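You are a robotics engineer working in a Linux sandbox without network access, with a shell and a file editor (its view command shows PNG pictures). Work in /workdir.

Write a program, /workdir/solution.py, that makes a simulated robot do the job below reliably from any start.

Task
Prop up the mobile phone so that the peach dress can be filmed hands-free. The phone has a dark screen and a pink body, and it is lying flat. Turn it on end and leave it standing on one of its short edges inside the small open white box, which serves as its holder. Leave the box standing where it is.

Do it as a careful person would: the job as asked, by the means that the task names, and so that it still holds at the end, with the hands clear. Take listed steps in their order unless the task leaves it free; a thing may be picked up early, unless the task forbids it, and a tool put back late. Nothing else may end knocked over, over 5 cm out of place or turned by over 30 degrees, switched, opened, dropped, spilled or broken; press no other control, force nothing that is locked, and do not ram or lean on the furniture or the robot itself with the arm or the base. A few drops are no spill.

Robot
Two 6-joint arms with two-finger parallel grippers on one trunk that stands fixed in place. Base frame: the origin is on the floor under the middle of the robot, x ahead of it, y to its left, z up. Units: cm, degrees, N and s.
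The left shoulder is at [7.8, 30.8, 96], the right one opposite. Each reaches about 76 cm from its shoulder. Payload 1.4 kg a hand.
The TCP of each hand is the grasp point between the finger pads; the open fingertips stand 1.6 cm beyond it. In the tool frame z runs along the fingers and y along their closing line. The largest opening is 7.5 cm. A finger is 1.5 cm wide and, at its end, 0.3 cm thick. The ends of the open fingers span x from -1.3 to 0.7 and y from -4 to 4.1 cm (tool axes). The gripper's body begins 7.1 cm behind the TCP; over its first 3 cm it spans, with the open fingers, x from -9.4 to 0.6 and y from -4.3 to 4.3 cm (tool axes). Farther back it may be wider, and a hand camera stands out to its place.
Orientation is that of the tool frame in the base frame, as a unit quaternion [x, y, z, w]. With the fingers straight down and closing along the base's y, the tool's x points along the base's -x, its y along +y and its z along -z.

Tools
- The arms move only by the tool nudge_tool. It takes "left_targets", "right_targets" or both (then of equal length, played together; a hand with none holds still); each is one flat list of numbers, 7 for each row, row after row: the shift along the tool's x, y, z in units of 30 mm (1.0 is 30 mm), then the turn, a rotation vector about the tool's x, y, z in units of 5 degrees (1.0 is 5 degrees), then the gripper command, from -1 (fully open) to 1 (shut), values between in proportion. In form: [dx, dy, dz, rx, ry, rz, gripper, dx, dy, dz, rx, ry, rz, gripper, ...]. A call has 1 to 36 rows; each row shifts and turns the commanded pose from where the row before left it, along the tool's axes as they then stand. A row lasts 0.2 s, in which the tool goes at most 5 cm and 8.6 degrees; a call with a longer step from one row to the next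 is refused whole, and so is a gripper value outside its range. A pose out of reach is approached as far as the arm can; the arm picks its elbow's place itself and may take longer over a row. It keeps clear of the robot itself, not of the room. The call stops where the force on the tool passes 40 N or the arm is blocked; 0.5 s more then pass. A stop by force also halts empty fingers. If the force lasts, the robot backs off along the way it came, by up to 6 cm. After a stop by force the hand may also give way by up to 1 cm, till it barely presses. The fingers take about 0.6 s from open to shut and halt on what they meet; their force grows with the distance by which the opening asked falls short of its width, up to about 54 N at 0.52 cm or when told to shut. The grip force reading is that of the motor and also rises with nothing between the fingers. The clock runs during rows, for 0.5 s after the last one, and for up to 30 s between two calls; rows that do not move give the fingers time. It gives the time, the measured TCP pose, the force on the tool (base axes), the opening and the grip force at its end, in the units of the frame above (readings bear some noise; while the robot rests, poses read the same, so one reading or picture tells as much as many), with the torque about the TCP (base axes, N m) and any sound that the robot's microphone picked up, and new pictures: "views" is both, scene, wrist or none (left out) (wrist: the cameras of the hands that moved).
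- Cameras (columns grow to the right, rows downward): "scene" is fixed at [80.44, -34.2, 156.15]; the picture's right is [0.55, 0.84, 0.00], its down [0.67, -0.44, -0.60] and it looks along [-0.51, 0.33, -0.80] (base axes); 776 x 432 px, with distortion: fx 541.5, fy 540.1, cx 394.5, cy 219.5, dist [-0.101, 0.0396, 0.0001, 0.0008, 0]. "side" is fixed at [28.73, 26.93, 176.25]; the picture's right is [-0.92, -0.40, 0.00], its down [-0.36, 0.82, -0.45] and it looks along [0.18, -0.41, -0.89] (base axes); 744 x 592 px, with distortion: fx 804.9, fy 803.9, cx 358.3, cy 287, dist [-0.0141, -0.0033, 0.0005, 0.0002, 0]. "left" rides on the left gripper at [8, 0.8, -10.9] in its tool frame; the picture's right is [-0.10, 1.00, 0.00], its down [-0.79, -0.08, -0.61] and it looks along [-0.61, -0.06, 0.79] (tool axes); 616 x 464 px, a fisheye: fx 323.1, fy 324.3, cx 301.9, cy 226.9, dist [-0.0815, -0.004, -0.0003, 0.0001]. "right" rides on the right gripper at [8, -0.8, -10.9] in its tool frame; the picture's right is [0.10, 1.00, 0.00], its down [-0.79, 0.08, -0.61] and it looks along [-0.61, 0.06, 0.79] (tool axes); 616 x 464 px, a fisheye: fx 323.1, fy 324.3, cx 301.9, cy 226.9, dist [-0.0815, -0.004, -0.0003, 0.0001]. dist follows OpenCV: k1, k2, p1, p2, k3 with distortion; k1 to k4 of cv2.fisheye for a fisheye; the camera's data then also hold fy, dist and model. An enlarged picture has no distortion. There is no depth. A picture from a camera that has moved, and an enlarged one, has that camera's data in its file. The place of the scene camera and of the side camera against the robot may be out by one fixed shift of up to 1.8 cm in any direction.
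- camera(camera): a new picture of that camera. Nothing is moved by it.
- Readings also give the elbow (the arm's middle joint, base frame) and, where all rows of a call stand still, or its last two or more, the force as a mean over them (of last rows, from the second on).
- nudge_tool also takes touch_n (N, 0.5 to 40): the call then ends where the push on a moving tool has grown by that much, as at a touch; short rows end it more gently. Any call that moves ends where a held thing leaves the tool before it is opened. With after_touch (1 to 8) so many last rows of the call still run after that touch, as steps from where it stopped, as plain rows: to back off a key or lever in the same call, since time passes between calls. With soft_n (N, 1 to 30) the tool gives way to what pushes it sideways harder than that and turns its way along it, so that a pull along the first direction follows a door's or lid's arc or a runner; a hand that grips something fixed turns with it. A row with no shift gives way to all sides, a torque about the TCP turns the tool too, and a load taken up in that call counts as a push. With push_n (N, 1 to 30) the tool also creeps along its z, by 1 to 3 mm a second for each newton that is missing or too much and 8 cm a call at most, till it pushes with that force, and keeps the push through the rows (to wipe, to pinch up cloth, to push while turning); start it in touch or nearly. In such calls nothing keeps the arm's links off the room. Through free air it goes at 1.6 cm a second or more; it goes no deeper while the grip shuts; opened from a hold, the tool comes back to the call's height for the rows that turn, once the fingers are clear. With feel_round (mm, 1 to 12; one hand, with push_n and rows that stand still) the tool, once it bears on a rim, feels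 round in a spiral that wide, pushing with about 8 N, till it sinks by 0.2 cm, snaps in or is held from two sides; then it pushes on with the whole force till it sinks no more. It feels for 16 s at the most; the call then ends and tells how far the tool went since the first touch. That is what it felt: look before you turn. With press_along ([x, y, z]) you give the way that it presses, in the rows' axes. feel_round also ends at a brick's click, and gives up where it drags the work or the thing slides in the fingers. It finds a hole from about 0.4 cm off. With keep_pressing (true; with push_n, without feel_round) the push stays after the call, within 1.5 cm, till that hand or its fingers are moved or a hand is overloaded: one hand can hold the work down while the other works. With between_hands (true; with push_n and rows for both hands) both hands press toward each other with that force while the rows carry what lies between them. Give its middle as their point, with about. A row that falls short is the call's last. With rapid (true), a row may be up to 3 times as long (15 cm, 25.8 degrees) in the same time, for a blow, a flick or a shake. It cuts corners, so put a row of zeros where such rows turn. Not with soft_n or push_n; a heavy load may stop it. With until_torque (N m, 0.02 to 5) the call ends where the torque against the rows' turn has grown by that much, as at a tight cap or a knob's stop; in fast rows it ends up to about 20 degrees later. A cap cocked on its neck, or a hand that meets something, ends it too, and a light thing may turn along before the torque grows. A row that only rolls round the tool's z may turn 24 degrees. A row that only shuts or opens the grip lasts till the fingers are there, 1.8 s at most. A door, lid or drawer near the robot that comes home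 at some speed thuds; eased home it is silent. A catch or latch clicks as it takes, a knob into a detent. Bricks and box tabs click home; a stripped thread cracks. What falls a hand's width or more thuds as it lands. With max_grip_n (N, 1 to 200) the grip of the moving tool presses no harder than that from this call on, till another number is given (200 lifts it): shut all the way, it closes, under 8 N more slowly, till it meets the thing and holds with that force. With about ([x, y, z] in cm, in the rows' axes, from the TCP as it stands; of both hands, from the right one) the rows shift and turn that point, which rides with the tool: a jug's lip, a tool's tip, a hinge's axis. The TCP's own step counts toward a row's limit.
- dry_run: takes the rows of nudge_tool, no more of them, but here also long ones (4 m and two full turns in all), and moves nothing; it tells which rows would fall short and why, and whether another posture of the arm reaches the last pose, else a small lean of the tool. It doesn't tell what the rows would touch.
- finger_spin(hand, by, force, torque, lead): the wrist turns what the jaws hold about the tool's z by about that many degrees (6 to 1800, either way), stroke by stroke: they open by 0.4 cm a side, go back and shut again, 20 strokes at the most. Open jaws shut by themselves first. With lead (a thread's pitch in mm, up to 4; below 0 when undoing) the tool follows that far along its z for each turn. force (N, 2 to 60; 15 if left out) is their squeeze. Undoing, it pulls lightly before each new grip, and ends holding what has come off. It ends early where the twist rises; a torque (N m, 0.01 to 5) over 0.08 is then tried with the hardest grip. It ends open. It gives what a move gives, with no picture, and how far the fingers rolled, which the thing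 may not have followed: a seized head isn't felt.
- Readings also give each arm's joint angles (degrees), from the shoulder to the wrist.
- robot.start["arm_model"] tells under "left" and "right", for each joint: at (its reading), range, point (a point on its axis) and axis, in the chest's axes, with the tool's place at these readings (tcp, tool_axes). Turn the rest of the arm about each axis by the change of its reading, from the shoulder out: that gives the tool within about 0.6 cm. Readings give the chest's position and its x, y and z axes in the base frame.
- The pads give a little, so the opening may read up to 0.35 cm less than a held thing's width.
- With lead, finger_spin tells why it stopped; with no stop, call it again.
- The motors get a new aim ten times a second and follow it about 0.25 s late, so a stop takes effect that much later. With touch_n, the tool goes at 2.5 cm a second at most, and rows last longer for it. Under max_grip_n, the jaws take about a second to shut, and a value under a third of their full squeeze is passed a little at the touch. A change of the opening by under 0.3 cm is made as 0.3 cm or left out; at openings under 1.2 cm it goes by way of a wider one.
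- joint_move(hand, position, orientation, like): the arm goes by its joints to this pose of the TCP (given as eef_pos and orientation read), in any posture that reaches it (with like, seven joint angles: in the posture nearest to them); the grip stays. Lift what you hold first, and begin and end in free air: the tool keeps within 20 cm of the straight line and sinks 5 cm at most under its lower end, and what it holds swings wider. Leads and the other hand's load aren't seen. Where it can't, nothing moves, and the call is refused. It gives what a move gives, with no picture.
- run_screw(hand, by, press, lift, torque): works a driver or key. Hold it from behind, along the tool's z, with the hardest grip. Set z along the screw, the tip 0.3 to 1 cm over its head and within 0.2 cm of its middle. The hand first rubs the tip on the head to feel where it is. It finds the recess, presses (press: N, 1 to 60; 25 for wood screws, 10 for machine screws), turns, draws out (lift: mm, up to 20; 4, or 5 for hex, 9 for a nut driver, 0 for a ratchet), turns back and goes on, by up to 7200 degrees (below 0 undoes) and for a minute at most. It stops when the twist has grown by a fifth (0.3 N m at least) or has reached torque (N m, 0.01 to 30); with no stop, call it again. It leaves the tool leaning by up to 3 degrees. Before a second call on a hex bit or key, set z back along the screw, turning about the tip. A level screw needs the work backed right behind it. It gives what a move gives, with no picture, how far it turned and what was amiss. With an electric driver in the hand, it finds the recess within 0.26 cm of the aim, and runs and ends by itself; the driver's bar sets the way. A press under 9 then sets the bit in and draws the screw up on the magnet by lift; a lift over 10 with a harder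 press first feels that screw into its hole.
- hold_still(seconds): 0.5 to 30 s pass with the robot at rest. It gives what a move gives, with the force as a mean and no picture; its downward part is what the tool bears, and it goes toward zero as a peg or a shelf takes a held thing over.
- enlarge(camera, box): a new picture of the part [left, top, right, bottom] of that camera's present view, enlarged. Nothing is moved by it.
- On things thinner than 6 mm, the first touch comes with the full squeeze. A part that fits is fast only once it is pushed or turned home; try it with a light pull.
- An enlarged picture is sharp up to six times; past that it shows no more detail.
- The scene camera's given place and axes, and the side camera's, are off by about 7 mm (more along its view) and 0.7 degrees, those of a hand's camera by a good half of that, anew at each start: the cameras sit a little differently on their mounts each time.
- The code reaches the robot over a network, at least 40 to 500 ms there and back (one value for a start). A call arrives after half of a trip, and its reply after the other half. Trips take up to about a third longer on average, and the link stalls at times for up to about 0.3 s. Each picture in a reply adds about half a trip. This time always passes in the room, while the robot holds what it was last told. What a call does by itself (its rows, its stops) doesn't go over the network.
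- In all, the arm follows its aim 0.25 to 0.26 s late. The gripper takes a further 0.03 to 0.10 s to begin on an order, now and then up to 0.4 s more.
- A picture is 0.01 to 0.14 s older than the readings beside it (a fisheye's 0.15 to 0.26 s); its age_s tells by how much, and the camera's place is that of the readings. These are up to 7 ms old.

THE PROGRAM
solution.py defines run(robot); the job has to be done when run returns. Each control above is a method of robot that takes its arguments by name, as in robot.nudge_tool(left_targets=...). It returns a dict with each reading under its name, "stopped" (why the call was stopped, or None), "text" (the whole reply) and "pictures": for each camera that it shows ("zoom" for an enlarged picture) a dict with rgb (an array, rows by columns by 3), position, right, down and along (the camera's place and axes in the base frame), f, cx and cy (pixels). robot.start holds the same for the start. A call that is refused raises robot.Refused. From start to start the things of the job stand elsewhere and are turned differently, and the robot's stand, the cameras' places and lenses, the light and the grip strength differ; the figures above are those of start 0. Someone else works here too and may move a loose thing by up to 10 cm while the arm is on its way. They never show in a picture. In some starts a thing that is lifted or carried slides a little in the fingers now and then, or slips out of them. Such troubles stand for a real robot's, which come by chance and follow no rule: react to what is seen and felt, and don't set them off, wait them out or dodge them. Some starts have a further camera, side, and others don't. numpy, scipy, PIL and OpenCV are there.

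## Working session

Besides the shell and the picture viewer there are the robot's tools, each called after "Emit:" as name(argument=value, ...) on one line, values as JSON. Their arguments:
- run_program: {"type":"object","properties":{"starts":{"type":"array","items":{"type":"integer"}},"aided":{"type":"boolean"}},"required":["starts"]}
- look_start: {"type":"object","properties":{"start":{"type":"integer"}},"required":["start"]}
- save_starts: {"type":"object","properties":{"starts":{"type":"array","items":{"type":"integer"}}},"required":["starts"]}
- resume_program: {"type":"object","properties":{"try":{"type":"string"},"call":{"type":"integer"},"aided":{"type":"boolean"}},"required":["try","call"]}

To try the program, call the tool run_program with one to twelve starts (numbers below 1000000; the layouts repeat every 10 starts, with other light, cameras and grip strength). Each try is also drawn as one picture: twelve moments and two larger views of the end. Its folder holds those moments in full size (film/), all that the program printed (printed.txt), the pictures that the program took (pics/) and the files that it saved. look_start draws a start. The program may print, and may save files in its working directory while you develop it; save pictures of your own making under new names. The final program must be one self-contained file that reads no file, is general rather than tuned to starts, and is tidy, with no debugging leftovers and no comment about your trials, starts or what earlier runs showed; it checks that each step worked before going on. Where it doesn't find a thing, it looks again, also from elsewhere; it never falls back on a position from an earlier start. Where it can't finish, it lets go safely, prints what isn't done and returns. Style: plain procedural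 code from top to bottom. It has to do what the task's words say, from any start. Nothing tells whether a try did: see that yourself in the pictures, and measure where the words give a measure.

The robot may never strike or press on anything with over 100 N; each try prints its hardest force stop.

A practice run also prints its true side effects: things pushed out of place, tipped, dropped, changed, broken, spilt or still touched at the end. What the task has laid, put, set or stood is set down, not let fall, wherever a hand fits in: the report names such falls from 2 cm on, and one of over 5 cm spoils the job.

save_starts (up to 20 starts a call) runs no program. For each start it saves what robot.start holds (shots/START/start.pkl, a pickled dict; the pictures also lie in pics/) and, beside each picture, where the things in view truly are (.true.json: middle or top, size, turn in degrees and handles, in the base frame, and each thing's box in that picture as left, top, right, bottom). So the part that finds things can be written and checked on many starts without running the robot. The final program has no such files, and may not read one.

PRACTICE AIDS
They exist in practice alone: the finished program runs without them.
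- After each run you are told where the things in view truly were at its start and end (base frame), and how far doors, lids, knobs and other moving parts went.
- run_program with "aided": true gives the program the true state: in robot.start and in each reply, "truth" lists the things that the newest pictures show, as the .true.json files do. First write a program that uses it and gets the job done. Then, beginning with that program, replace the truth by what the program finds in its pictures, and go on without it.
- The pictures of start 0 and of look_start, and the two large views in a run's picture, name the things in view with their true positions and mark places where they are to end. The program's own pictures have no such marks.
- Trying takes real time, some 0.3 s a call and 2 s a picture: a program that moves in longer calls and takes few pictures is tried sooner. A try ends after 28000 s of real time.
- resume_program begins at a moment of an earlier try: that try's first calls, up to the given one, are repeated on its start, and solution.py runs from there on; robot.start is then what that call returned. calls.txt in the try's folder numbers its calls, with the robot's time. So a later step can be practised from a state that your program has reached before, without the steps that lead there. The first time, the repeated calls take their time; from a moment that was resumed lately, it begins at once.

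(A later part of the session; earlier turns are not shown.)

View /workdir/v.png

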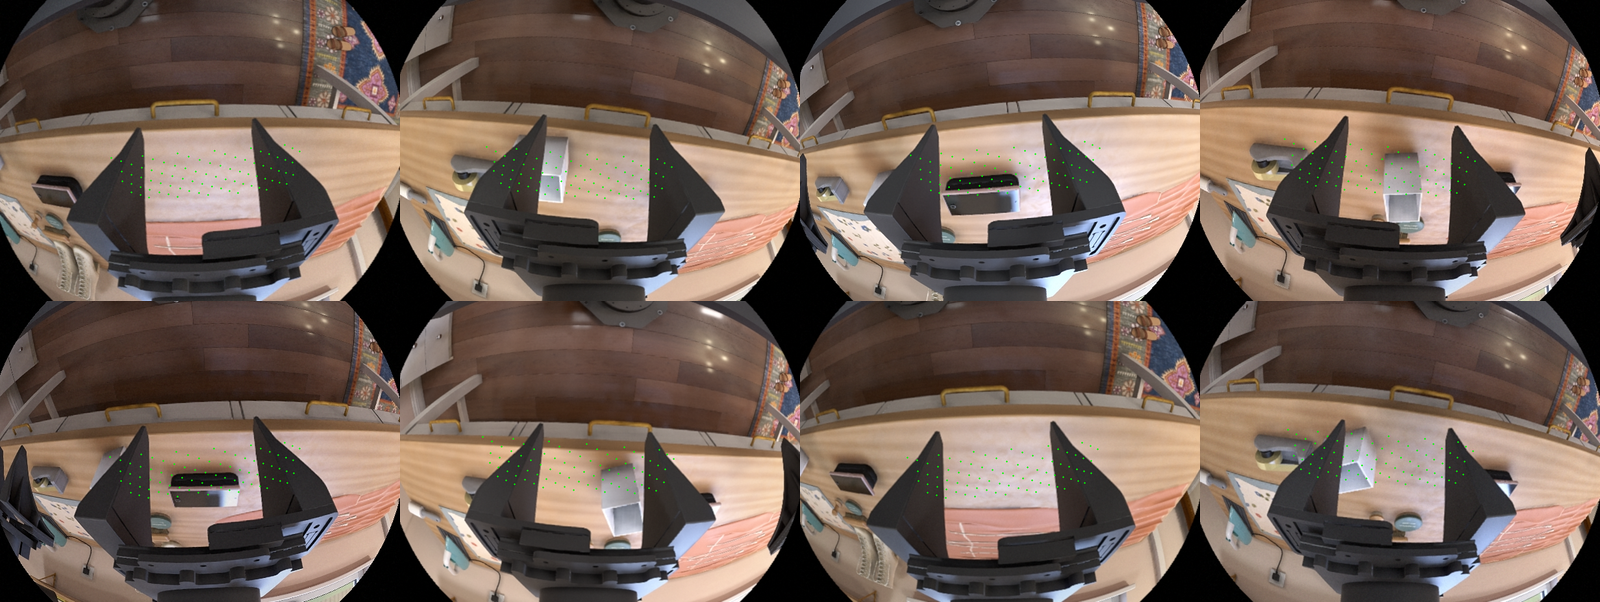

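```bash
cd /workdir && ls && cat build.sh && wc -l src/* && cat src/a_geometry.py src/b_arm.py src/c_plan.py
```

```text
__pycache__
build.sh
dev
final.py
lg.sh
m_scene0.png
m_scene1.png
m_side0.png
m_side1.png
mkexp.sh
pics
runs
shots
solution.py
src
start0
summ.py
v.png
#!/bin/bash
cd /workdir/src
cat [a-g]_*.py > /tmp/m_plain.py
grep -v '#D$' /tmp/m_plain.py > /workdir/final.py
cat /tmp/m_plain.py z_debug.py > /workdir/dev/m.py
if [ "$1" = final ]; then cp /workdir/final.py /workdir/solution.py; else cp /workdir/dev/m.py /workdir/solution.py; fi
python3 -m py_compile /workdir/solution.py /workdir/final.py && wc -l /workdir/final.py
   84 src/a_geometry.py
   77 src/b_arm.py
  160 src/c_plan.py
  188 src/d_vision.py
   76 src/e_motion.py
  137 src/f_look.py
  202 src/g_task.py
   48 src/z_debug.py
  972 total
"""Stand the phone on its bottom edge in the white box.

One hand takes the phone by its width, the other takes it over by its faces at the camera end and
lowers it into the box. Poses are 4 x 4 frames in cm. The phone's x points to its camera end and its z out
of the screen; the box's x runs along its short side and its z up.
"""
import itertools

import cv2
import numpy as np
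from scipy.ndimage import gaussian_filter1d
from scipy.spatial.transform import Rotation

X, Y, Z = np.eye(3)
HANDS = ("left", "right")
OTHER = {"left": "right", "right": "left"}

# Half sizes of the things, and heights in the room.
PHONE = np.array([7.4, 3.65, 0.42])
SCREEN = np.array([6.99, 3.29, 0.56])
BOX = np.array([3.1, 4.6, 4.85])
WALL = 0.3
INSIDE = 2 * BOX[2] - WALL
TABLE = 80.0
REST = 4.1
CLUTTER = TABLE + 8.0

# The arms: link lengths, joint ranges and the jaws' full opening.
UPPER_ARM, FOREARM, WRIST = 26.4, 25.22, 7.37
WRIST_TO_TCP = np.array([4.43, 0, 16.69])
ELBOW_STRAIGHT = np.radians(13.75)
JOINT_MIN = np.array([-148, -88, 2, -88, 2, -118.0])
JOINT_MAX = np.array([173, 118, 175, 88, 178, 118.0])
OPEN, AJAR = 7.5, 4.0
GAZE = np.array([-0.61, 0, 0.79])

state = {}


# ---------------------------------------------------------------- geometry

def unit(v):
    return v / np.maximum(np.linalg.norm(v, axis=-1, keepdims=True), 1e-9)


def frame(axes=np.eye(3), place=(0, 0, 0)):
    axes, place = np.asarray(axes, float), np.asarray(place, float)
    pose = np.zeros(np.broadcast_shapes(axes.shape[:-2], place.shape[:-1]) + (4, 4))
    pose[..., :3, :3], pose[..., :3, 3], pose[..., 3, 3] = axes, place, 1
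    return pose


def inverse(pose):
    axes = np.swapaxes(pose[..., :3, :3], -1, -2)
    return frame(axes, -(axes @ pose[..., :3, 3:])[..., 0])


def apply(pose, points):
    points = np.asarray(points, float)
    if points.ndim == 1:
        return pose[..., :3, :3] @ points + pose[..., :3, 3]
    return points @ np.swapaxes(pose[..., :3, :3], -1, -2) + pose[..., None, :3, 3]


def turn(degrees):
    return Rotation.from_rotvec(np.radians(degrees)).as_matrix()


def turn_of(axes):
    return np.degrees(Rotation.from_matrix(axes).as_rotvec())


def shifted(pose, shift):
    return frame(place=shift) @ pose


def angle_between(a, b):
    return np.degrees(np.arccos(np.clip(unit(a) @ unit(b), -1, 1)))


def heading(direction):
    return np.degrees(np.arctan2(direction[1], direction[0]))


# ---------------------------------------------------------------- the arms' model

def shoulder(hand):
    return np.array([6.0, 30.0 if hand == "left" else -30.0, 96.0])


def joints(hand, pose):
    """Joint angles for tool poses, and the degrees to spare before a limit (below 0: out of reach)."""
    side = np.sign(shoulder(hand)[1])
    wrist = apply(pose, -WRIST_TO_TCP) - shoulder(hand)
    out = unit(wrist * [1, 1, 0])
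    x, y, z = (pose[..., :3, k] for k in range(3))
    pitch = np.arctan2((z * out).sum(-1), z[..., 2]) % (2 * np.pi)
    swing = np.arcsin(np.clip((z * np.cross(Z, out)).sum(-1), -1, 1))
    hinge = np.sin(pitch)[..., None] * Z - np.cos(pitch)[..., None] * out
    roll = np.arctan2((y * hinge).sum(-1), -(x * hinge).sum(-1))
    u = (wrist * out).sum(-1) - 2.0 - WRIST * np.sin(pitch)
    v = wrist[..., 2] - WRIST * np.cos(pitch)
    span = np.hypot(u, v)
    bend = np.arccos(np.clip((span ** 2 - UPPER_ARM ** 2 - FOREARM ** 2) / (2 * UPPER_ARM * FOREARM), -1, 1))
    lift = np.arctan2(u, v) - np.arctan2(FOREARM * np.sin(bend), UPPER_ARM + FOREARM * np.cos(bend))
    elbow = bend + ELBOW_STRAIGHT
    angles = np.degrees(np.stack([-side * np.arctan2(out[..., 1], out[..., 0]), lift, elbow,
                                  pitch - lift - elbow, np.pi / 2 + side * swing, -side * roll], -1))
    spare = np.minimum(angles - JOINT_MIN, JOINT_MAX - angles).min(-1)
    return angles, np.minimum(spare, 5 * (UPPER_ARM + FOREARM - span))


def links(hand, angles):
    """The tool pose for joint angles, and points along the arm from the elbow to the wrist's motor."""
    side = np.sign(shoulder(hand)[1])
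    base, lift, elbow, flex, swing, roll = np.radians(np.moveaxis(angles, -1, 0))[..., None]
    out = np.cos(base) * X - side * np.sin(base) * Y
    upper, fore, along, hinge = (np.sin(a) * out + np.cos(a) * Z for a in (
        lift, lift + elbow - ELBOW_STRAIGHT, lift + elbow + flex, lift + elbow + flex - np.pi / 2))
    start = shoulder(hand) + 2.0 * out + UPPER_ARM * upper
    wrist = start + FOREARM * fore + WRIST * along
    z = np.sin(swing) * along - side * np.cos(swing) * np.cross(Z, out)
    y = -side * np.sin(roll) * hinge - np.cos(roll) * np.cross(z, hinge)
    axes = np.stack([np.cross(y, z), y, z], -1)
    points = [start + k * FOREARM * fore for k in (0, 0.35, 0.7, 1)] + [wrist, wrist + 6 * hinge]
    return frame(axes, wrist + axes @ WRIST_TO_TCP), np.stack(points, -2)


def hand_balls(opening):
    """Balls (x, y, z, radius) that cover a hand above its fingertips, in the tool frame."""
    half = opening / 2
    side = [(-2, half + 1, -5, 2.4), (-7.5, half + 1.3, -6.8, 1.6), (-2, 2, -9.3, 2.7), (-7, 2, -9.3, 2.7)]
    middle = [(-4.4, 0, -13, 3.5), (8.5, 0, -11.5, 1.8), (3.5, 0, -12.5, 1.2)]
    return np.array(side + [(x, -y, z, r) for x, y, z, r in side] + middle)


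def arm_balls(hand, pose, opening=OPEN):
    """Centres and radii of balls that cover an arm at these tool poses."""
    balls = hand_balls(opening)
    points = links(hand, joints(hand, pose)[0])[1]
    return np.concatenate([apply(pose, balls[:, :3]), points], -2), np.r_[balls[:, 3], np.full(6, 4.2)]


def gap(first, second):
    distance = np.linalg.norm(first[0][..., :, None, :] - second[0][..., None, :, :], axis=-1)
    return (distance - first[1][:, None] - second[1]).min((-1, -2))


def room(balls, box, floor):
    """How far the balls keep off the box, off the robot's chest and above the given height."""
    centres, radii = balls
    to_box = np.linalg.norm(np.maximum(np.abs(apply(inverse(box), centres)) - BOX, 0), axis=-1)
    to_chest = np.maximum(centres[..., 0] - 14, centres[..., 2] - 100)
    return (np.min([to_box, to_chest, centres[..., 2] - floor], 0) - radii).min(-1)


def ease(hand, poses, box, floor):
    """The lesser of the reach and the room (cm) to spare; 3 and more is comfortable."""
    return np.minimum(joints(hand, poses)[1] / 3, room(arm_balls(hand, poses), box, floor))


# ---------------------------------------------------------------- planning

def width_grasp(along, tilt, flip):
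    """The tool in the phone's frame, with the fingers on the two long edges."""
    return frame(turn(tilt * Y) @ np.diag([flip, -flip, -1]), along * X)


def face_grasp(tilt, flip):
    """The tool in the phone's frame, with the fingers on the screen and the back at the camera end."""
    return frame(turn(tilt * Z) @ np.stack([-flip * Y, flip * Z, -X], 1), 5.2 * X)


def backed(pose, distance):
    return pose @ frame(place=-distance * Z)


def raised(phone):
    """Whether the phone lies on something rather than on the table."""
    return phone[2, 3] > TABLE + 2.8


def slant(phone):
    """The roll with which the jaws come down on the lying phone."""
    return 18 if raised(phone) else 11


def outward(hand, phone):
    """The half turn that gives the lying phone's frame its z up and its y away from the hand's shoulder."""
    up, out = np.sign(phone[2, 2]), np.sign((phone[:3, 3] - shoulder(hand)) @ phone[:3, 1])
    return frame(np.diag([up * out, out, up]))


def rolled(hand, phone, grasp, roll):
    """A width grasp on the lying phone, rolled so that the finger nearer to the shoulder is the lower."""
    half_turn = outward(hand, phone)
    return phone @ half_turn @ frame(turn(roll * X)) @ half_turn @ grasp


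def over(hand, pose):
    """Where a hand waits and looks before it goes down to this pose."""
    return shifted(pose, 5 * Z - 9 * pose[:3, :3] @ GAZE + 3 * unit((shoulder(hand) - pose[:3, 3]) * [1, 1, 0]))


def peeking(phone, hold):
    """Where a hand looks at the screen from the side before it takes the phone with this face grasp."""
    slant = frame(turn(28 * unit(np.cross(apply(hold, -20 * Z + 8 * X), Z))))
    return phone @ slant @ backed(hold, 13)


def standing(way, height):
    """The phone in the box's frame, with its foot this high over the floor; way is (facing, lean)."""
    axes = turn(way[0] * Z) @ turn(way[1] * Y) @ np.stack([Z, -Y, X], 1)
    depth = np.clip(1 - height / INSIDE, 0, 1)
    foot = depth * (1.7 * np.sign(axes[0, 0]) - INSIDE * axes[0, 0]) * X + (WALL - BOX[2] + height) * Z
    return frame(axes, foot + PHONE[0] * axes[:, 0])


def best_put(hand, grasp, box):
    """(merit, way) of the best way to stand a phone held like this in the box."""
    ways = list(itertools.product((0, -12, 12, 180, 168, 192), (-4, 4, -9, 9)))
    phones = box @ np.array([[standing(way, height) for height in (0, 7, 13)] for way in ways])
    poses = np.concatenate([phones @ grasp, backed(phones[:, :1] @ grasp, 6)], 1)
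    merit = np.minimum(ease(hand, poses, box, CLUTTER - 2).min(1), 4)
    merit -= [0.3 * (facing % 180 != 0) + 0.1 * abs(lean + 4) ** 0.5 for facing, lean in ways]
    merit -= 0.6 * (phones[:, 0, :3, 2] @ (state["dress"] - box[:3, 3]) > 0)
    return merit.max(), ways[merit.argmax()]


def meeting_places(near=None):
    """Poses of the phone low over the middle of the table: of all kinds, or near a given one."""
    random, front = np.random.default_rng(0), state["front"]
    if near is None:
        axes = Rotation.from_quat(random.normal(size=(12000, 4))).as_matrix()
        places = random.uniform([front, -12, CLUTTER], [front + 8, 12, CLUTTER + 16], (12000, 3))
    else:
        axes = turn(random.normal(size=(3000, 3)) * 10) @ near[:3, :3]
        places = near[:3, 3] + random.normal(size=(3000, 3)) * 2.5
    places[:, 0] = np.maximum(places[:, 0], front)
    places[:, 2] = np.maximum(places[:, 2], CLUTTER + 2 + np.abs(axes[:, 2] * PHONE).sum(1))
    return frame(axes, places)


def best_meeting(giver, grasp, start, box, phones):
    """(merit, the phone's pose, the taker's grasp) of the best hand-over that leads on to the box."""
    taker = OTHER[giver]
    reach = np.min([joints(giver, backed(phones @ grasp, back))[1] for back in (0, 6)], 0) / 3
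    phones, reach = phones[reach > 2], reach[reach > 2]
    giving = arm_balls(giver, phones @ grasp)
    spare = np.minimum(np.minimum(reach, 4), room(giving, box, CLUTTER))
    effort = np.abs(joints(giver, phones @ grasp)[0] - joints(giver, start)[0]).max(1) / 120 + (phones[:, 2, 3] - CLUTTER) / 15
    best = (-np.inf, None, None)
    for hold, merit, way in state["holds"][taker]:
        if merit < best[0]:
            break
        poses = np.array([phones @ hold, backed(phones @ hold, 8), peeking(phones, hold)])
        reach = joints(taker, poses)[1].min(0) / 3
        able = reach > 2
        if not able.any():
            continue
        taking, looking = arm_balls(taker, poses[0, able], AJAR), arm_balls(taker, poses[2, able])
        onward = joints(taker, phones[able] @ hold)[0] - joints(taker, box @ standing(way, 13) @ hold)[0]
        other = (giving[0][able], giving[1])
        merits = np.min([spare[able], reach[able], room(taking, box, CLUTTER), room(looking, box, CLUTTER),
                         2 + gap(taking, other), gap(looking, other) - 1], 0)
        merits += merit - 4 - effort[able] - np.abs(onward).max(1) / 200
        if merits.max() > best[0]:
            best = (merits.max(), phones[able][merits.argmax()], hold)
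    return best


def rank_holds(box):
    """For each hand, its face grasps with their merit and way for this box, the best first."""
    holds = [face_grasp(tilt, flip) for tilt in range(-60, 61, 10) for flip in (1, -1)]
    ranked = {hand: sorted(((hold, *best_put(hand, hold, box)) for hold in holds), key=lambda item: -item[1])
              for hand in HANDS}
    return {hand: [item for item in ranked[hand] if item[1] > -1] for hand in HANDS}


def best_roll(hand, phone, grasp, box):
    """(merit, roll) for the grip: more roll reaches farther, but grips less squarely."""
    pose = rolled(hand, phone, grasp, slant(phone))
    way_down = joints(hand, np.array([pose, shifted(pose, 4 * Z), over(hand, pose)]))[1].min() / 3 - 3
    rolls = (0, 4, 8, 12, 15, 18) if raised(phone) else (0, 2)
    poses = np.array([rolled(hand, phone, grasp, roll) for roll in rolls])
    merits = np.minimum(joints(hand, poses)[1] / 3 - 3, np.minimum(room(arm_balls(hand, poses), box, TABLE - 1), 4))
    merits -= np.array(rolls) / 6
    return min(way_down, merits.max()), rolls[merits.argmax()]


def best_pick(phone, box):
    """(merit, hand, grasp) of the best width grasp on the lying phone."""
    best = (-np.inf, None, None)
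    upside, meetings = frame(turn(180 * (phone[2, 2] < 0) * X)), meeting_places()
    for hand, along, tilt, flip in itertools.product(HANDS, (-2.5, -0.5), (-30, -15, 0, 10, 20, 30, 38), (1, -1)):
        grasp = upside @ width_grasp(along, tilt, flip)
        merit = best_roll(hand, phone, grasp, box)[0]
        if merit > max(best[0], -1):
            merit += 0.3 * (best_meeting(hand, grasp, phone @ grasp, box, meetings)[0] - 4)
            if merit > best[0]:
                best = (merit, hand, grasp)
    return best


def best_watch(hand, target, across, box, others):
    """A pose from which a hand's camera sees the target, best along the given direction, clear of the other arm."""
    side = np.sign(shoulder(hand)[1])
    places = np.array(list(itertools.product(range(26, 56, 6), side * np.arange(-6, 43, 6), (98, 104, 110))))
    z = unit(target - places)
    y = unit(np.cross(Z, z))
    poses = frame(np.stack([np.cross(y, z), y, z], -1), places)
    poses = np.concatenate([poses @ frame(turn(roll * Z)) for roll in (0, -50, 50, 180)])
    sight = target - apply(poses, 8 * X - 11 * Z)
    balls = arm_balls(hand, poses)
    merit = np.min([np.full(len(poses), 4), ease(hand, poses, box, CLUTTER + 2)]
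                   + [gap(balls, arm_balls(OTHER[hand], pose)) - 5 for pose in others], 0)
    merit += np.abs(unit(sight) @ across) - np.abs(np.linalg.norm(sight, axis=1) - 36) / 15
    merit -= np.abs(unit(sight)[:, 2] + 0.55) * 3 + np.abs(joints(hand, poses)[0] - joints(hand, tool(hand))[0]).max(1) / 150
    return poses[merit.argmax()]
```

```bash
cd /workdir && cat src/d_vision.py src/e_motion.py src/f_look.py
```

```text
# ---------------------------------------------------------------- pictures and edge models

def project(view, points):
    seen = (np.asarray(points, float) - view["position"]) @ np.array([view["right"], view["down"], view["along"]]).T
    k = view.get("dist")
    if k is not None and view.get("model") == "fisheye":
        radius = np.hypot(seen[..., 0], seen[..., 1]) + 1e-9
        angle = np.arctan2(radius, seen[..., 2])
        scale = angle * np.polyval([*k[3::-1], 1], angle ** 2) / radius
        x, y = seen[..., 0] * scale, seen[..., 1] * scale
    else:
        x, y = (seen[..., i] / np.maximum(seen[..., 2], 1e-3) for i in (0, 1))
        if k is not None:
            r2 = np.minimum(x * x + y * y, 1.5)
            scale = np.polyval([k[4], k[1], k[0], 1], r2)
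            x, y = (x * scale + 2 * k[2] * x * y + k[3] * (r2 + 2 * x * x),
                    y * scale + 2 * k[3] * x * y + k[2] * (r2 + 2 * y * y))
    return np.stack([view["f"] * x + view["cx"], view.get("fy", view["f"]) * y + view["cy"]], -1)


def in_picture(view, pixels):
    return ((pixels > 2) & (pixels < np.array(view["rgb"].shape[1::-1]) - 3)).all(-1)


def colours(view, pixels):
    pixels = np.clip(pixels, -1e4, 1e4).astype(np.float32)
    return cv2.remap(view["rgb"].astype(np.float32), pixels[..., 0], pixels[..., 1], cv2.INTER_LINEAR,
                     borderMode=cv2.BORDER_REPLICATE)


def moved(view, pose):
    """The same picture, with its camera moved by the pose."""
    axes = {key: pose[:3, :3] @ view[key] for key in ("right", "down", "along")}
    return dict(view, position=apply(pose, view["position"]), **axes)


def edge(start, end, out, dark_inside, spacing=0.4):
    """Rows of (point, direction, outward direction, whether the inner side is the darker) along an edge."""
    count = int(np.linalg.norm(end - start) / spacing)
    points = start + np.linspace(0.06, 0.94, count)[:, None] * (end - start)
    return np.c_[points, np.tile(np.r_[unit(end - start), out, dark_inside], (count, 1))]


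def outline(half, rounding, eye):
    """The outline of a block with rounded edges, as seen from the eye."""
    edges, core = [], half - rounding
    for k, si, sj in itertools.product(range(3), (1, -1), (1, -1)):
        i, j, axis = (k + 1) % 3, (k + 2) % 3, np.eye(3)[k]
        if half[k] > 1 and (si * eye[i] > core[i]) != (sj * eye[j] > core[j]):
            middle = np.zeros(3)
            middle[i], middle[j] = si * core[i], sj * core[j]
            out = unit(np.cross(axis, eye - middle))
            out *= np.sign(out[i] * si + out[j] * sj)
            middle += rounding * out
            edges.append(edge(middle - core[k] * axis, middle + core[k] * axis, out, 0))
    return edges


def top_rim(half):
    return [edge(half * (out + Z - along), half * (out + Z + along), out, 1)
            for out, along in ((X, Y), (-X, Y), (Y, X), (-Y, X))]


def phone_edges(eye):
    return np.vstack(outline(PHONE, 0.34, eye) + (top_rim(SCREEN) if unit(eye)[2] > 0.2 else []))


def box_edges(eye):
    return np.vstack(outline(BOX, 0.05, eye) + top_rim(BOX - [WALL, WALL, 0]))


def finger_edges(eye):
    """The outline of the open fingers, as their own camera sees them."""
    lines = [((0.2, 0, 1.63), (-0.55, 0, 1.63)), ((-0.93, 0, 1.29), (-1.81, 0, 0.31)),
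             ((-2.12, 0, -0.14), (-2.76, 0, -1.17)), ((0.5, 0.27, 1.4), (0.5, 0.7, -1.0)),
             ((0.5, 0.84, -1.6), (0.5, 1.43, -2.8))]
    edges = []
    for side, line in itertools.product((1, -1), np.array(lines)):
        start, end = (line + OPEN / 2 * Y) * [1, side, 1]
        edges.append(edge(start, end, side * Y if line[0, 1] else Z - X, 1, np.linalg.norm(end - start) / 8.5))
    return np.vstack(edges)


def edge_clues(view, model, pose, spread):
    """For each point of a model: how the pose moves it across its edge, and the edges found near it."""
    edges = model(apply(inverse(pose), view["position"]))
    points = apply(pose, edges[:, :3])
    visible = in_picture(view, project(view, points))
    if "hides" in view:
        visible &= ~view["hides"](view["position"], points)
    if visible.sum() < 8:
        return np.zeros((0, 6)), np.zeros((0, 5)), np.zeros((0, 5)), np.zeros((0, 1))
    edges, points = edges[visible], points[visible]
    pixels = project(view, points)
    along = project(view, points + 0.05 * edges[:, 3:6] @ pose[:3, :3].T) - pixels
    length, along = np.linalg.norm(along, axis=1)[:, None], unit(along)
    across = along[:, ::-1] * [-1, 1]
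    slope = np.stack([100 * ((project(view, points + 0.01 * e) - pixels) * across).sum(1) for e in (X, Y, Z)], 1)
    outward = np.sign((slope * (edges[:, 6:9] @ pose[:3, :3].T)).sum(1))[:, None]
    across, slope = across * outward, slope * outward
    effect = np.c_[slope, np.radians(np.cross(points - pose[:3, 3], slope))] * spread
    reach = int(min(150, 6 + 2.5 * np.linalg.norm(effect, axis=1).max()))
    steps = np.arange(-reach, reach + 1.0)
    scan = pixels[:, None] + steps[:, None] * across[:, None]
    profile = sum(colours(view, scan + k * along[:, None]) for k in (-1.5, 0, 1.5)) / 3
    change = gaussian_filter1d(profile, 1.0, axis=1, order=1)
    contrast = np.linalg.norm(change, axis=2) * ((edges[:, 9:] == 0) | (change.sum(2) > 0))
    inner = contrast[:, 1:-1]
    peaks = inner * ((inner > contrast[:, :-2]) & (inner >= contrast[:, 2:]))
    best = np.argsort(-peaks, axis=1)[:, :5]
    before, at, after = (np.take_along_axis(contrast, best + k, 1) for k in range(3))
    offset = steps[best + 1] + np.clip(0.5 * (before - after) / np.minimum(before - 2 * at + after, -1e-6), -0.5, 0.5)
    peaks = np.take_along_axis(peaks, best, 1)
    noise = np.hypot(0.5, 0.03 * np.linalg.norm(slope, axis=1))[:, None]
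    return effect / noise, offset / noise, peaks / (peaks + 8), np.minimum(length / np.percentile(length, 70), 1)


def fit(views, model, pose, spread):
    """The pose at which an edge model suits the pictures best, and how well (0 to 1).

    spread: how far off the given pose may be, in cm along and in degrees about the base's axes."""
    random, spread, total = np.random.default_rng(0), np.array(spread, float), np.zeros(6)
    for tries, size in ((150, 1.0), (10, 0.2), (1, 0.04)):
        clues = [edge_clues(view, model, pose, spread * size) for view in views]
        effect, offset, weight, worth = (np.vstack(part) for part in zip(*clues))
        if len(effect) < 25:
            return pose, 0.0
        guesses = random.normal(size=(tries, 6)) * size
        guesses[0] = 0
        widest = max(1.5, 0.3 * np.sqrt((effect ** 2).sum(1).mean()))
        effect = effect / size
        products = (effect[:, :, None] * effect[:, None]).reshape(-1, 36)
        for width in np.geomspace(widest, 1.0, 12):
            share = weight * np.exp(-0.5 * ((offset - (guesses @ effect.T)[..., None]) / width) ** 2)
            share *= 0.25 * worth / width ** 2 / (0.15 + share.sum(2, keepdims=True))
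            normal = (share.sum(2) @ products).reshape(-1, 6, 6) + np.eye(6)
            guesses = np.linalg.solve(normal, ((share * offset).sum(2) @ effect - total)[..., None])[..., 0]
        match = (weight * np.exp(-0.5 * ((offset - (guesses @ effect.T)[..., None]) / 1.5) ** 2)).max(2) @ worth[:, 0]
        best = np.argmax(match - ((guesses + total) ** 2).sum(1))
        total, step = total + guesses[best], guesses[best] * spread
        pose = frame(turn(step[3:]) @ pose[:3, :3], pose[:3, 3] + step[:3])
    return pose, match[best] / worth.sum()


def rectangles(view, height, half, count):
    """The likeliest places (x, y, yaw) of a level rectangle at this height over the table's near part."""
    cell = 0.25
    x, y = np.meshgrid(np.arange(28, 85, cell), np.arange(-64, 56, cell), indexing="ij")
    pixels = project(view, np.stack([x, y, np.full_like(x, height)], -1))
    dx, dy = np.gradient(cv2.GaussianBlur(colours(view, pixels), (0, 0), 0.8), axis=(0, 1))
    xx, xy, yy = ((a * b).sum(2) * in_picture(view, pixels) for a, b in ((dx, dx), (dx, dy), (dy, dy)))
    kx, ky = np.meshgrid(*[np.arange(-36, 37) * cell] * 2, indexing="ij")
    yaws, scores = np.arange(0, 180, 5), []
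    for c, s in zip(np.cos(np.radians(yaws)), np.sin(np.radians(yaws))):
        place = np.abs([c * kx + s * ky, c * ky - s * kx])
        change = np.sqrt(np.abs([xx * c * c + 2 * xy * c * s + yy * s * s, xx * s * s - 2 * xy * c * s + yy * c * c]))
        score = 1
        for i in (0, 1):
            lines = np.maximum(change[i] - 1.5 * change[1 - i], 0)
            lines = cv2.dilate((lines / (lines + 5)).astype(np.float32), np.ones((3, 3)))
            sides = (np.abs(place[i] - half[i]) < 0.7 * cell) & (place[1 - i] < half[1 - i])
            score = score * cv2.filter2D(lines, -1, (sides / sides.sum()).astype(np.float32),
                                         borderType=cv2.BORDER_CONSTANT)
        scores.append(score)
    best, which, found = np.max(scores, 0), np.argmax(scores, 0), []
    for _ in range(count):
        i, j = np.unravel_index(best.argmax(), best.shape)
        found.append((x[i, j], y[i, j], yaws[which[i, j]]))
        best[max(i - 8, 0):i + 9, max(j - 8, 0):j + 9] = 0
    return found


def tint(view, pose, points):
    """The median log of red / green, of blue / green and of green at points of a thing."""
    logs = np.log(colours(view, project(view, apply(pose, points))[None])[0] + 5)
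    return np.median(logs - logs[:, 1:2] * [1, 0, 1], 0)


def key_contrast(view, phone, end):
    """How clearly the record key's ring shows at one end (1 or -1) of the screen."""
    angles = np.linspace(0, 2 * np.pi, 16, endpoint=False)
    circle = np.c_[np.cos(angles), np.sin(angles), 0 * angles]
    middles = [(end * 5.8 + dx, dy, SCREEN[2]) for dx in (-0.3, -0.15, 0, 0.15, 0.3) for dy in (-0.15, 0, 0.15)]
    ring, around = (np.log(colours(view, project(view, apply(phone, np.array(middles)[:, None] + r * circle))).mean(2) + 10)
                    for r in (0.45, 0.85))
    return np.abs(np.median(ring - around, 1)).max()


# ---------------------------------------------------------------- moving

def call(name, **arguments):
    reply = getattr(state["robot"], name)(**arguments)
    state["now"].update(reply)
    return reply


def tool(hand):
    now = state["now"]
    return frame(Rotation.from_quat(now[hand + "_orientation"]).as_matrix(), now[hand + "_eef_pos"])


def follow(hand, poses, pace=2.0, **options):
    """Move the tool from where it is through these poses, pace cm a row. False if it was stopped."""
    rows, last = [], tool(hand)
    for pose in poses:
        step = inverse(last) @ pose
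        shift, spin = step[:3, 3], turn_of(step[:3, :3])
        count = int(max(np.linalg.norm(shift) / pace, np.linalg.norm(spin) / 7)) + 1
        rows += [[*turn(-spin * k / count) @ shift / count / 3, *spin / count / 5, state["jaws"][hand]] for k in range(count)]
        last = pose
    for first in range(0, len(rows), 36):
        reply = call("nudge_tool", **{hand + "_targets": np.ravel(rows[first:first + 36]).tolist()}, **options)
        if reply["stopped"]:
            log("stopped", hand, reply["stopped"])  #D
            return False
    return True


def set_jaws(hand, *openings):
    """Take the jaws through these openings, and give the one they come to."""
    commands = [1 - 2 * opening / OPEN for opening in (*openings, openings[-1])]
    state["jaws"][hand] = commands[-1]
    call("nudge_tool", **{hand + "_targets": [value for command in commands for value in (0, 0, 0, 0, 0, 0, command)]})
    return state["now"][hand + "_opening"]


def burden(hand, poses):
    """Balls that cover an arm with its fingertips and with the phone, if it holds that."""
    centres, radii = arm_balls(hand, poses, state["now"][hand + "_opening"])
    points = np.array([[-0.5, 4, 0.5], [-0.5, -4, 0.5]])
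    if state["grasps"][hand] is not None:
        points = apply(inverse(state["grasps"][hand]), np.array(list(itertools.product((-1, 0, 1), (-1, 1), (0,)))) * PHONE)
    return np.concatenate([centres, apply(poses, points)], -2), np.r_[radii, np.ones(len(points))]


def travel(hand, goal, box):
    """Go to a pose joint by joint, on an arc that keeps off the box, the clutter and the other arm."""
    start, other = tool(hand), burden(OTHER[hand], tool(OTHER[hand]))
    first, last = joints(hand, start)[0], joints(hand, goal)[0]
    sweep = links(hand, first + np.linspace(0, 1, 21)[:, None] * (last - first))[0]
    steps = inverse(sweep[:-1]) @ sweep[1:]
    rows = np.maximum(np.linalg.norm(steps[:, :3, 3], axis=1) / 2.5, np.linalg.norm(turn_of(steps[:, :3, :3]), axis=1) / 5.5)
    share = np.linspace(0, 1, int(25 * rows.max()) + 3)
    share = 0.5 * share + 0.25 * (1 - np.cos(np.pi * share))
    direct = links(hand, first + share[:, None] * (last - first))[0]
    inward = unit((shoulder(hand) - direct[:, :3, 3]) * [1, 1, 0])
    arcs = []
    for rise, pull in itertools.product((0, 3, 6, 10, 15), (0, 6, 12)):
        poses = shifted(direct, np.sin(np.pi * share)[:, None] ** 0.7 * (rise * Z + pull * inward))
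        balls = burden(hand, poses)
        spare = np.min([joints(hand, poses)[1], room(balls, box, CLUTTER), gap(balls, other)], 0)
        wanted = np.minimum(2.5, np.minimum(spare[0] + 6 * share, spare[-1] + 6 * (1 - share)))
        arcs.append(((spare - wanted).min() - (rise + pull) / 20, rise, pull, poses))
    merit, rise, pull, poses = max(arcs, key=lambda arc: arc[0])
    log("travel", hand, "%.1f" % merit, rise, pull, len(poses))  #D
    return follow(hand, [*poses[1:-1], goal], pace=4)


def park(hand, box):
    goal = frame(np.diag([-1, 1, -1]), [27, 1.25 * shoulder(hand)[1], 101])
    if np.linalg.norm(tool(hand)[:3, 3] - goal[:3, 3]) > 4:
        travel(hand, goal, box)


# ---------------------------------------------------------------- looking

def lens(camera):
    """The camera's data as it stands now."""
    view = state["lenses"][camera]
    return moved(view, tool(camera) @ state["mounts"][camera]) if camera in HANDS else view


def picture(camera, pose=None, half=None):
    """A new picture: the whole view, or the part of it round a block. None if that is out of view."""
    if pose is None:
        view = call("camera", camera=camera)
        log_picture(camera, view, camera)  #D
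        view = view["pictures"][camera]
    else:
        whole = lens(camera)
        pixels = project(whole, apply(pose, np.array(list(itertools.product((-1, 1), repeat=3))) * half))
        low, high = np.maximum(pixels.min(0), 0), np.minimum(pixels.max(0), whole["rgb"].shape[1::-1])
        if (high - low).min() < 20:
            return None
        trim = np.maximum(high - low - 400, 0) / 2
        low, high = low + trim, high - trim
        before = tool(camera) if camera in HANDS else None  #D
        view = call("enlarge", camera=camera, box=np.r_[low, high].astype(int).tolist())
        if camera in HANDS and np.linalg.norm((tool(camera) - before)[:3, 3]) > 0.1: log("  still moving", (tool(camera) - before)[:3, 3])  #D
        if len(_LOG) == 0: log(list(view))  #D
        log_picture(camera, view, "zoom")  #D
        view = view["pictures"]["zoom"]
    if camera in HANDS:
        view = moved(view, tool(camera) @ state["mounts"][camera] @ inverse(tool(camera)))
    return view


def check_mount(hand):
    """Measure where the hand's camera really sits, from how it sees the open fingers."""
    view = moved(picture(hand, shifted(tool(hand), -0.5 * tool(hand)[:3, 2]), [2.2, 5.5, 2.2]), inverse(tool(hand)))
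    fingers, quality = fit([view], finger_edges, frame(), [0.6, 0.6, 0.6, 0.4, 0.4, 0.4])
    log("mount", hand, "%.2f" % quality, fingers[:3, 3], turn_of(fingers[:3, :3]))  #D
    if quality > 0.55:
        state["mounts"][hand] = inverse(fingers) @ state["mounts"][hand]
    return quality > 0.55


def table_tint(view):
    points = np.array(list(itertools.product(range(48, 64, 2), range(-30, 31, 3), [TABLE])))
    points = points[in_picture(view, project(view, points))]
    return tint(view, frame(), points) if len(points) else np.zeros(3)


def search(view, model, half, heights, suits):
    """The best fit in a whole picture of a level thing whose top has the right colour, and its quality."""
    table, best = table_tint(view), (None, 0)
    rim = np.vstack(top_rim(half - [0.17, 0.17, 0]))[:, :3]
    for height in heights:
        for x, y, yaw in rectangles(view, height + half[2], half - 0.25, 4):
            pose, quality = fit([view], model, frame(turn(yaw * Z), [x, y, height]), [0.8, 0.8, 1, 0.7, 0.7, 3])
            if quality > best[1] and suits(*(tint(view, pose, rim) - table)):
                best = (pose, quality)
    return best


def is_white(red, green, blue):
    return green > 0.05 and blue - red > 0.15


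def is_pink(red, green, blue):
    return red + blue > 0.03 and red > -0.15


def level(pose, height):
    return frame(turn(heading(pose[:3, 0]) * Z), [*pose[:2, 3], height])


def find_box(views):
    """The box as each camera sees it, for the cameras that do."""
    found = {}
    for camera, view in views.items():
        pose, quality = search(view, box_edges, BOX, [TABLE + BOX[2]], is_white)
        if quality > 0.35:
            pose, quality = fit([picture(camera, pose, BOX + 1.5)], box_edges, pose, [0.7, 0.7, 0.7, 1, 1, 2])
            log("box", camera, "%.2f" % quality, pose[:3, 3], turn_of(pose[:3, :3]))  #D
            if quality > 0.5:
                found[camera] = pose
    return found


def find_phone(views):
    """The lying phone, with its x toward the camera end; None if no camera shows it."""
    found = []
    for camera, view in views.items():
        pose, quality = search(view, phone_edges, PHONE, [TABLE + REST + 0.45, TABLE + 0.45], is_pink)
        if quality > 0.35:
            close = picture(camera, pose, PHONE + 1.5)
            pose, quality = fit([close], phone_edges, pose, [0.7, 0.7, 0.7, 2, 2, 2])
            ring = [key_contrast(close, pose, end) for end in (-1, 1)]
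            log("phone", camera, "%.2f" % quality, pose[:3, 3], turn_of(pose[:3, :3]), np.array(ring))  #D
            if quality > 0.4 and max(ring) > 0.15:
                found.append((quality, pose @ frame(turn(180 * np.argmax(ring) * Z))))
    return max(found, key=lambda item: item[0])[1] if found else None


def see_phone(hand, guess, slack, tilt):
    """The phone as a hand's own camera sees it near a guess, or None."""
    view = picture(hand, guess, PHONE + 1.5 * slack)
    if view is None:
        return None
    pose, quality = fit([view], phone_edges, guess, [slack] * 3 + [tilt] * 3)
    note_fit(guess=guess, pose=pose, view=view)  #D
    log("see", hand, "%.2f" % quality, pose[:3, 3] - guess[:3, 3], turn_of(pose[:3, :3] @ guess[:3, :3].T))  #D
    return pose if quality > 0.35 else None


def behind_wall(eye, points):
    """Which points inside the box its walls hide from the eye, in the box's frame."""
    at_rim = points + (eye - points) * ((BOX[2] - points[:, 2]) / (eye[2] - points[:, 2]))[:, None]
    return (points[:, 2] < BOX[2]) & (np.abs(at_rim[:, :2]) > BOX[:2] - WALL).any(1)


def see_at_box(boxes, guess, slack, tilt):
    """The phone in the box's frame, from all cameras that show the box where they last saw it; or None."""
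    views, top = [], apply(guess, PHONE[0] * X)[2]
    for camera, box in boxes.items():
        view = picture(camera, box @ frame(place=(top - BOX[2]) / 2 * Z), [BOX[0] + slack, BOX[1] + slack, (top + BOX[2]) / 2 + slack])
        if view is not None:
            box, quality = fit([view], box_edges, box, [0.3, 0.3, 0.3, 0.4, 0.4, 1])
            note_fit(pose=box, box=True, prior=boxes[camera])  #D
            log("  reg", camera, "%.2f" % quality, box[:3, 3] - boxes[camera][:3, 3])  #D
            if quality > 0.35:
                views.append(dict(moved(view, inverse(box)), hides=behind_wall))
                views[-1]["entry"], views[-1]["box"] = _LOG[-1], box  #D
    if not views:
        return None
    phone, quality = fit(views, phone_edges, guess, [slack] * 3 + [tilt] * 3)
    log_rel(views, guess, phone, quality, slack, tilt)  #D
    return phone if quality > 0.3 else None
```

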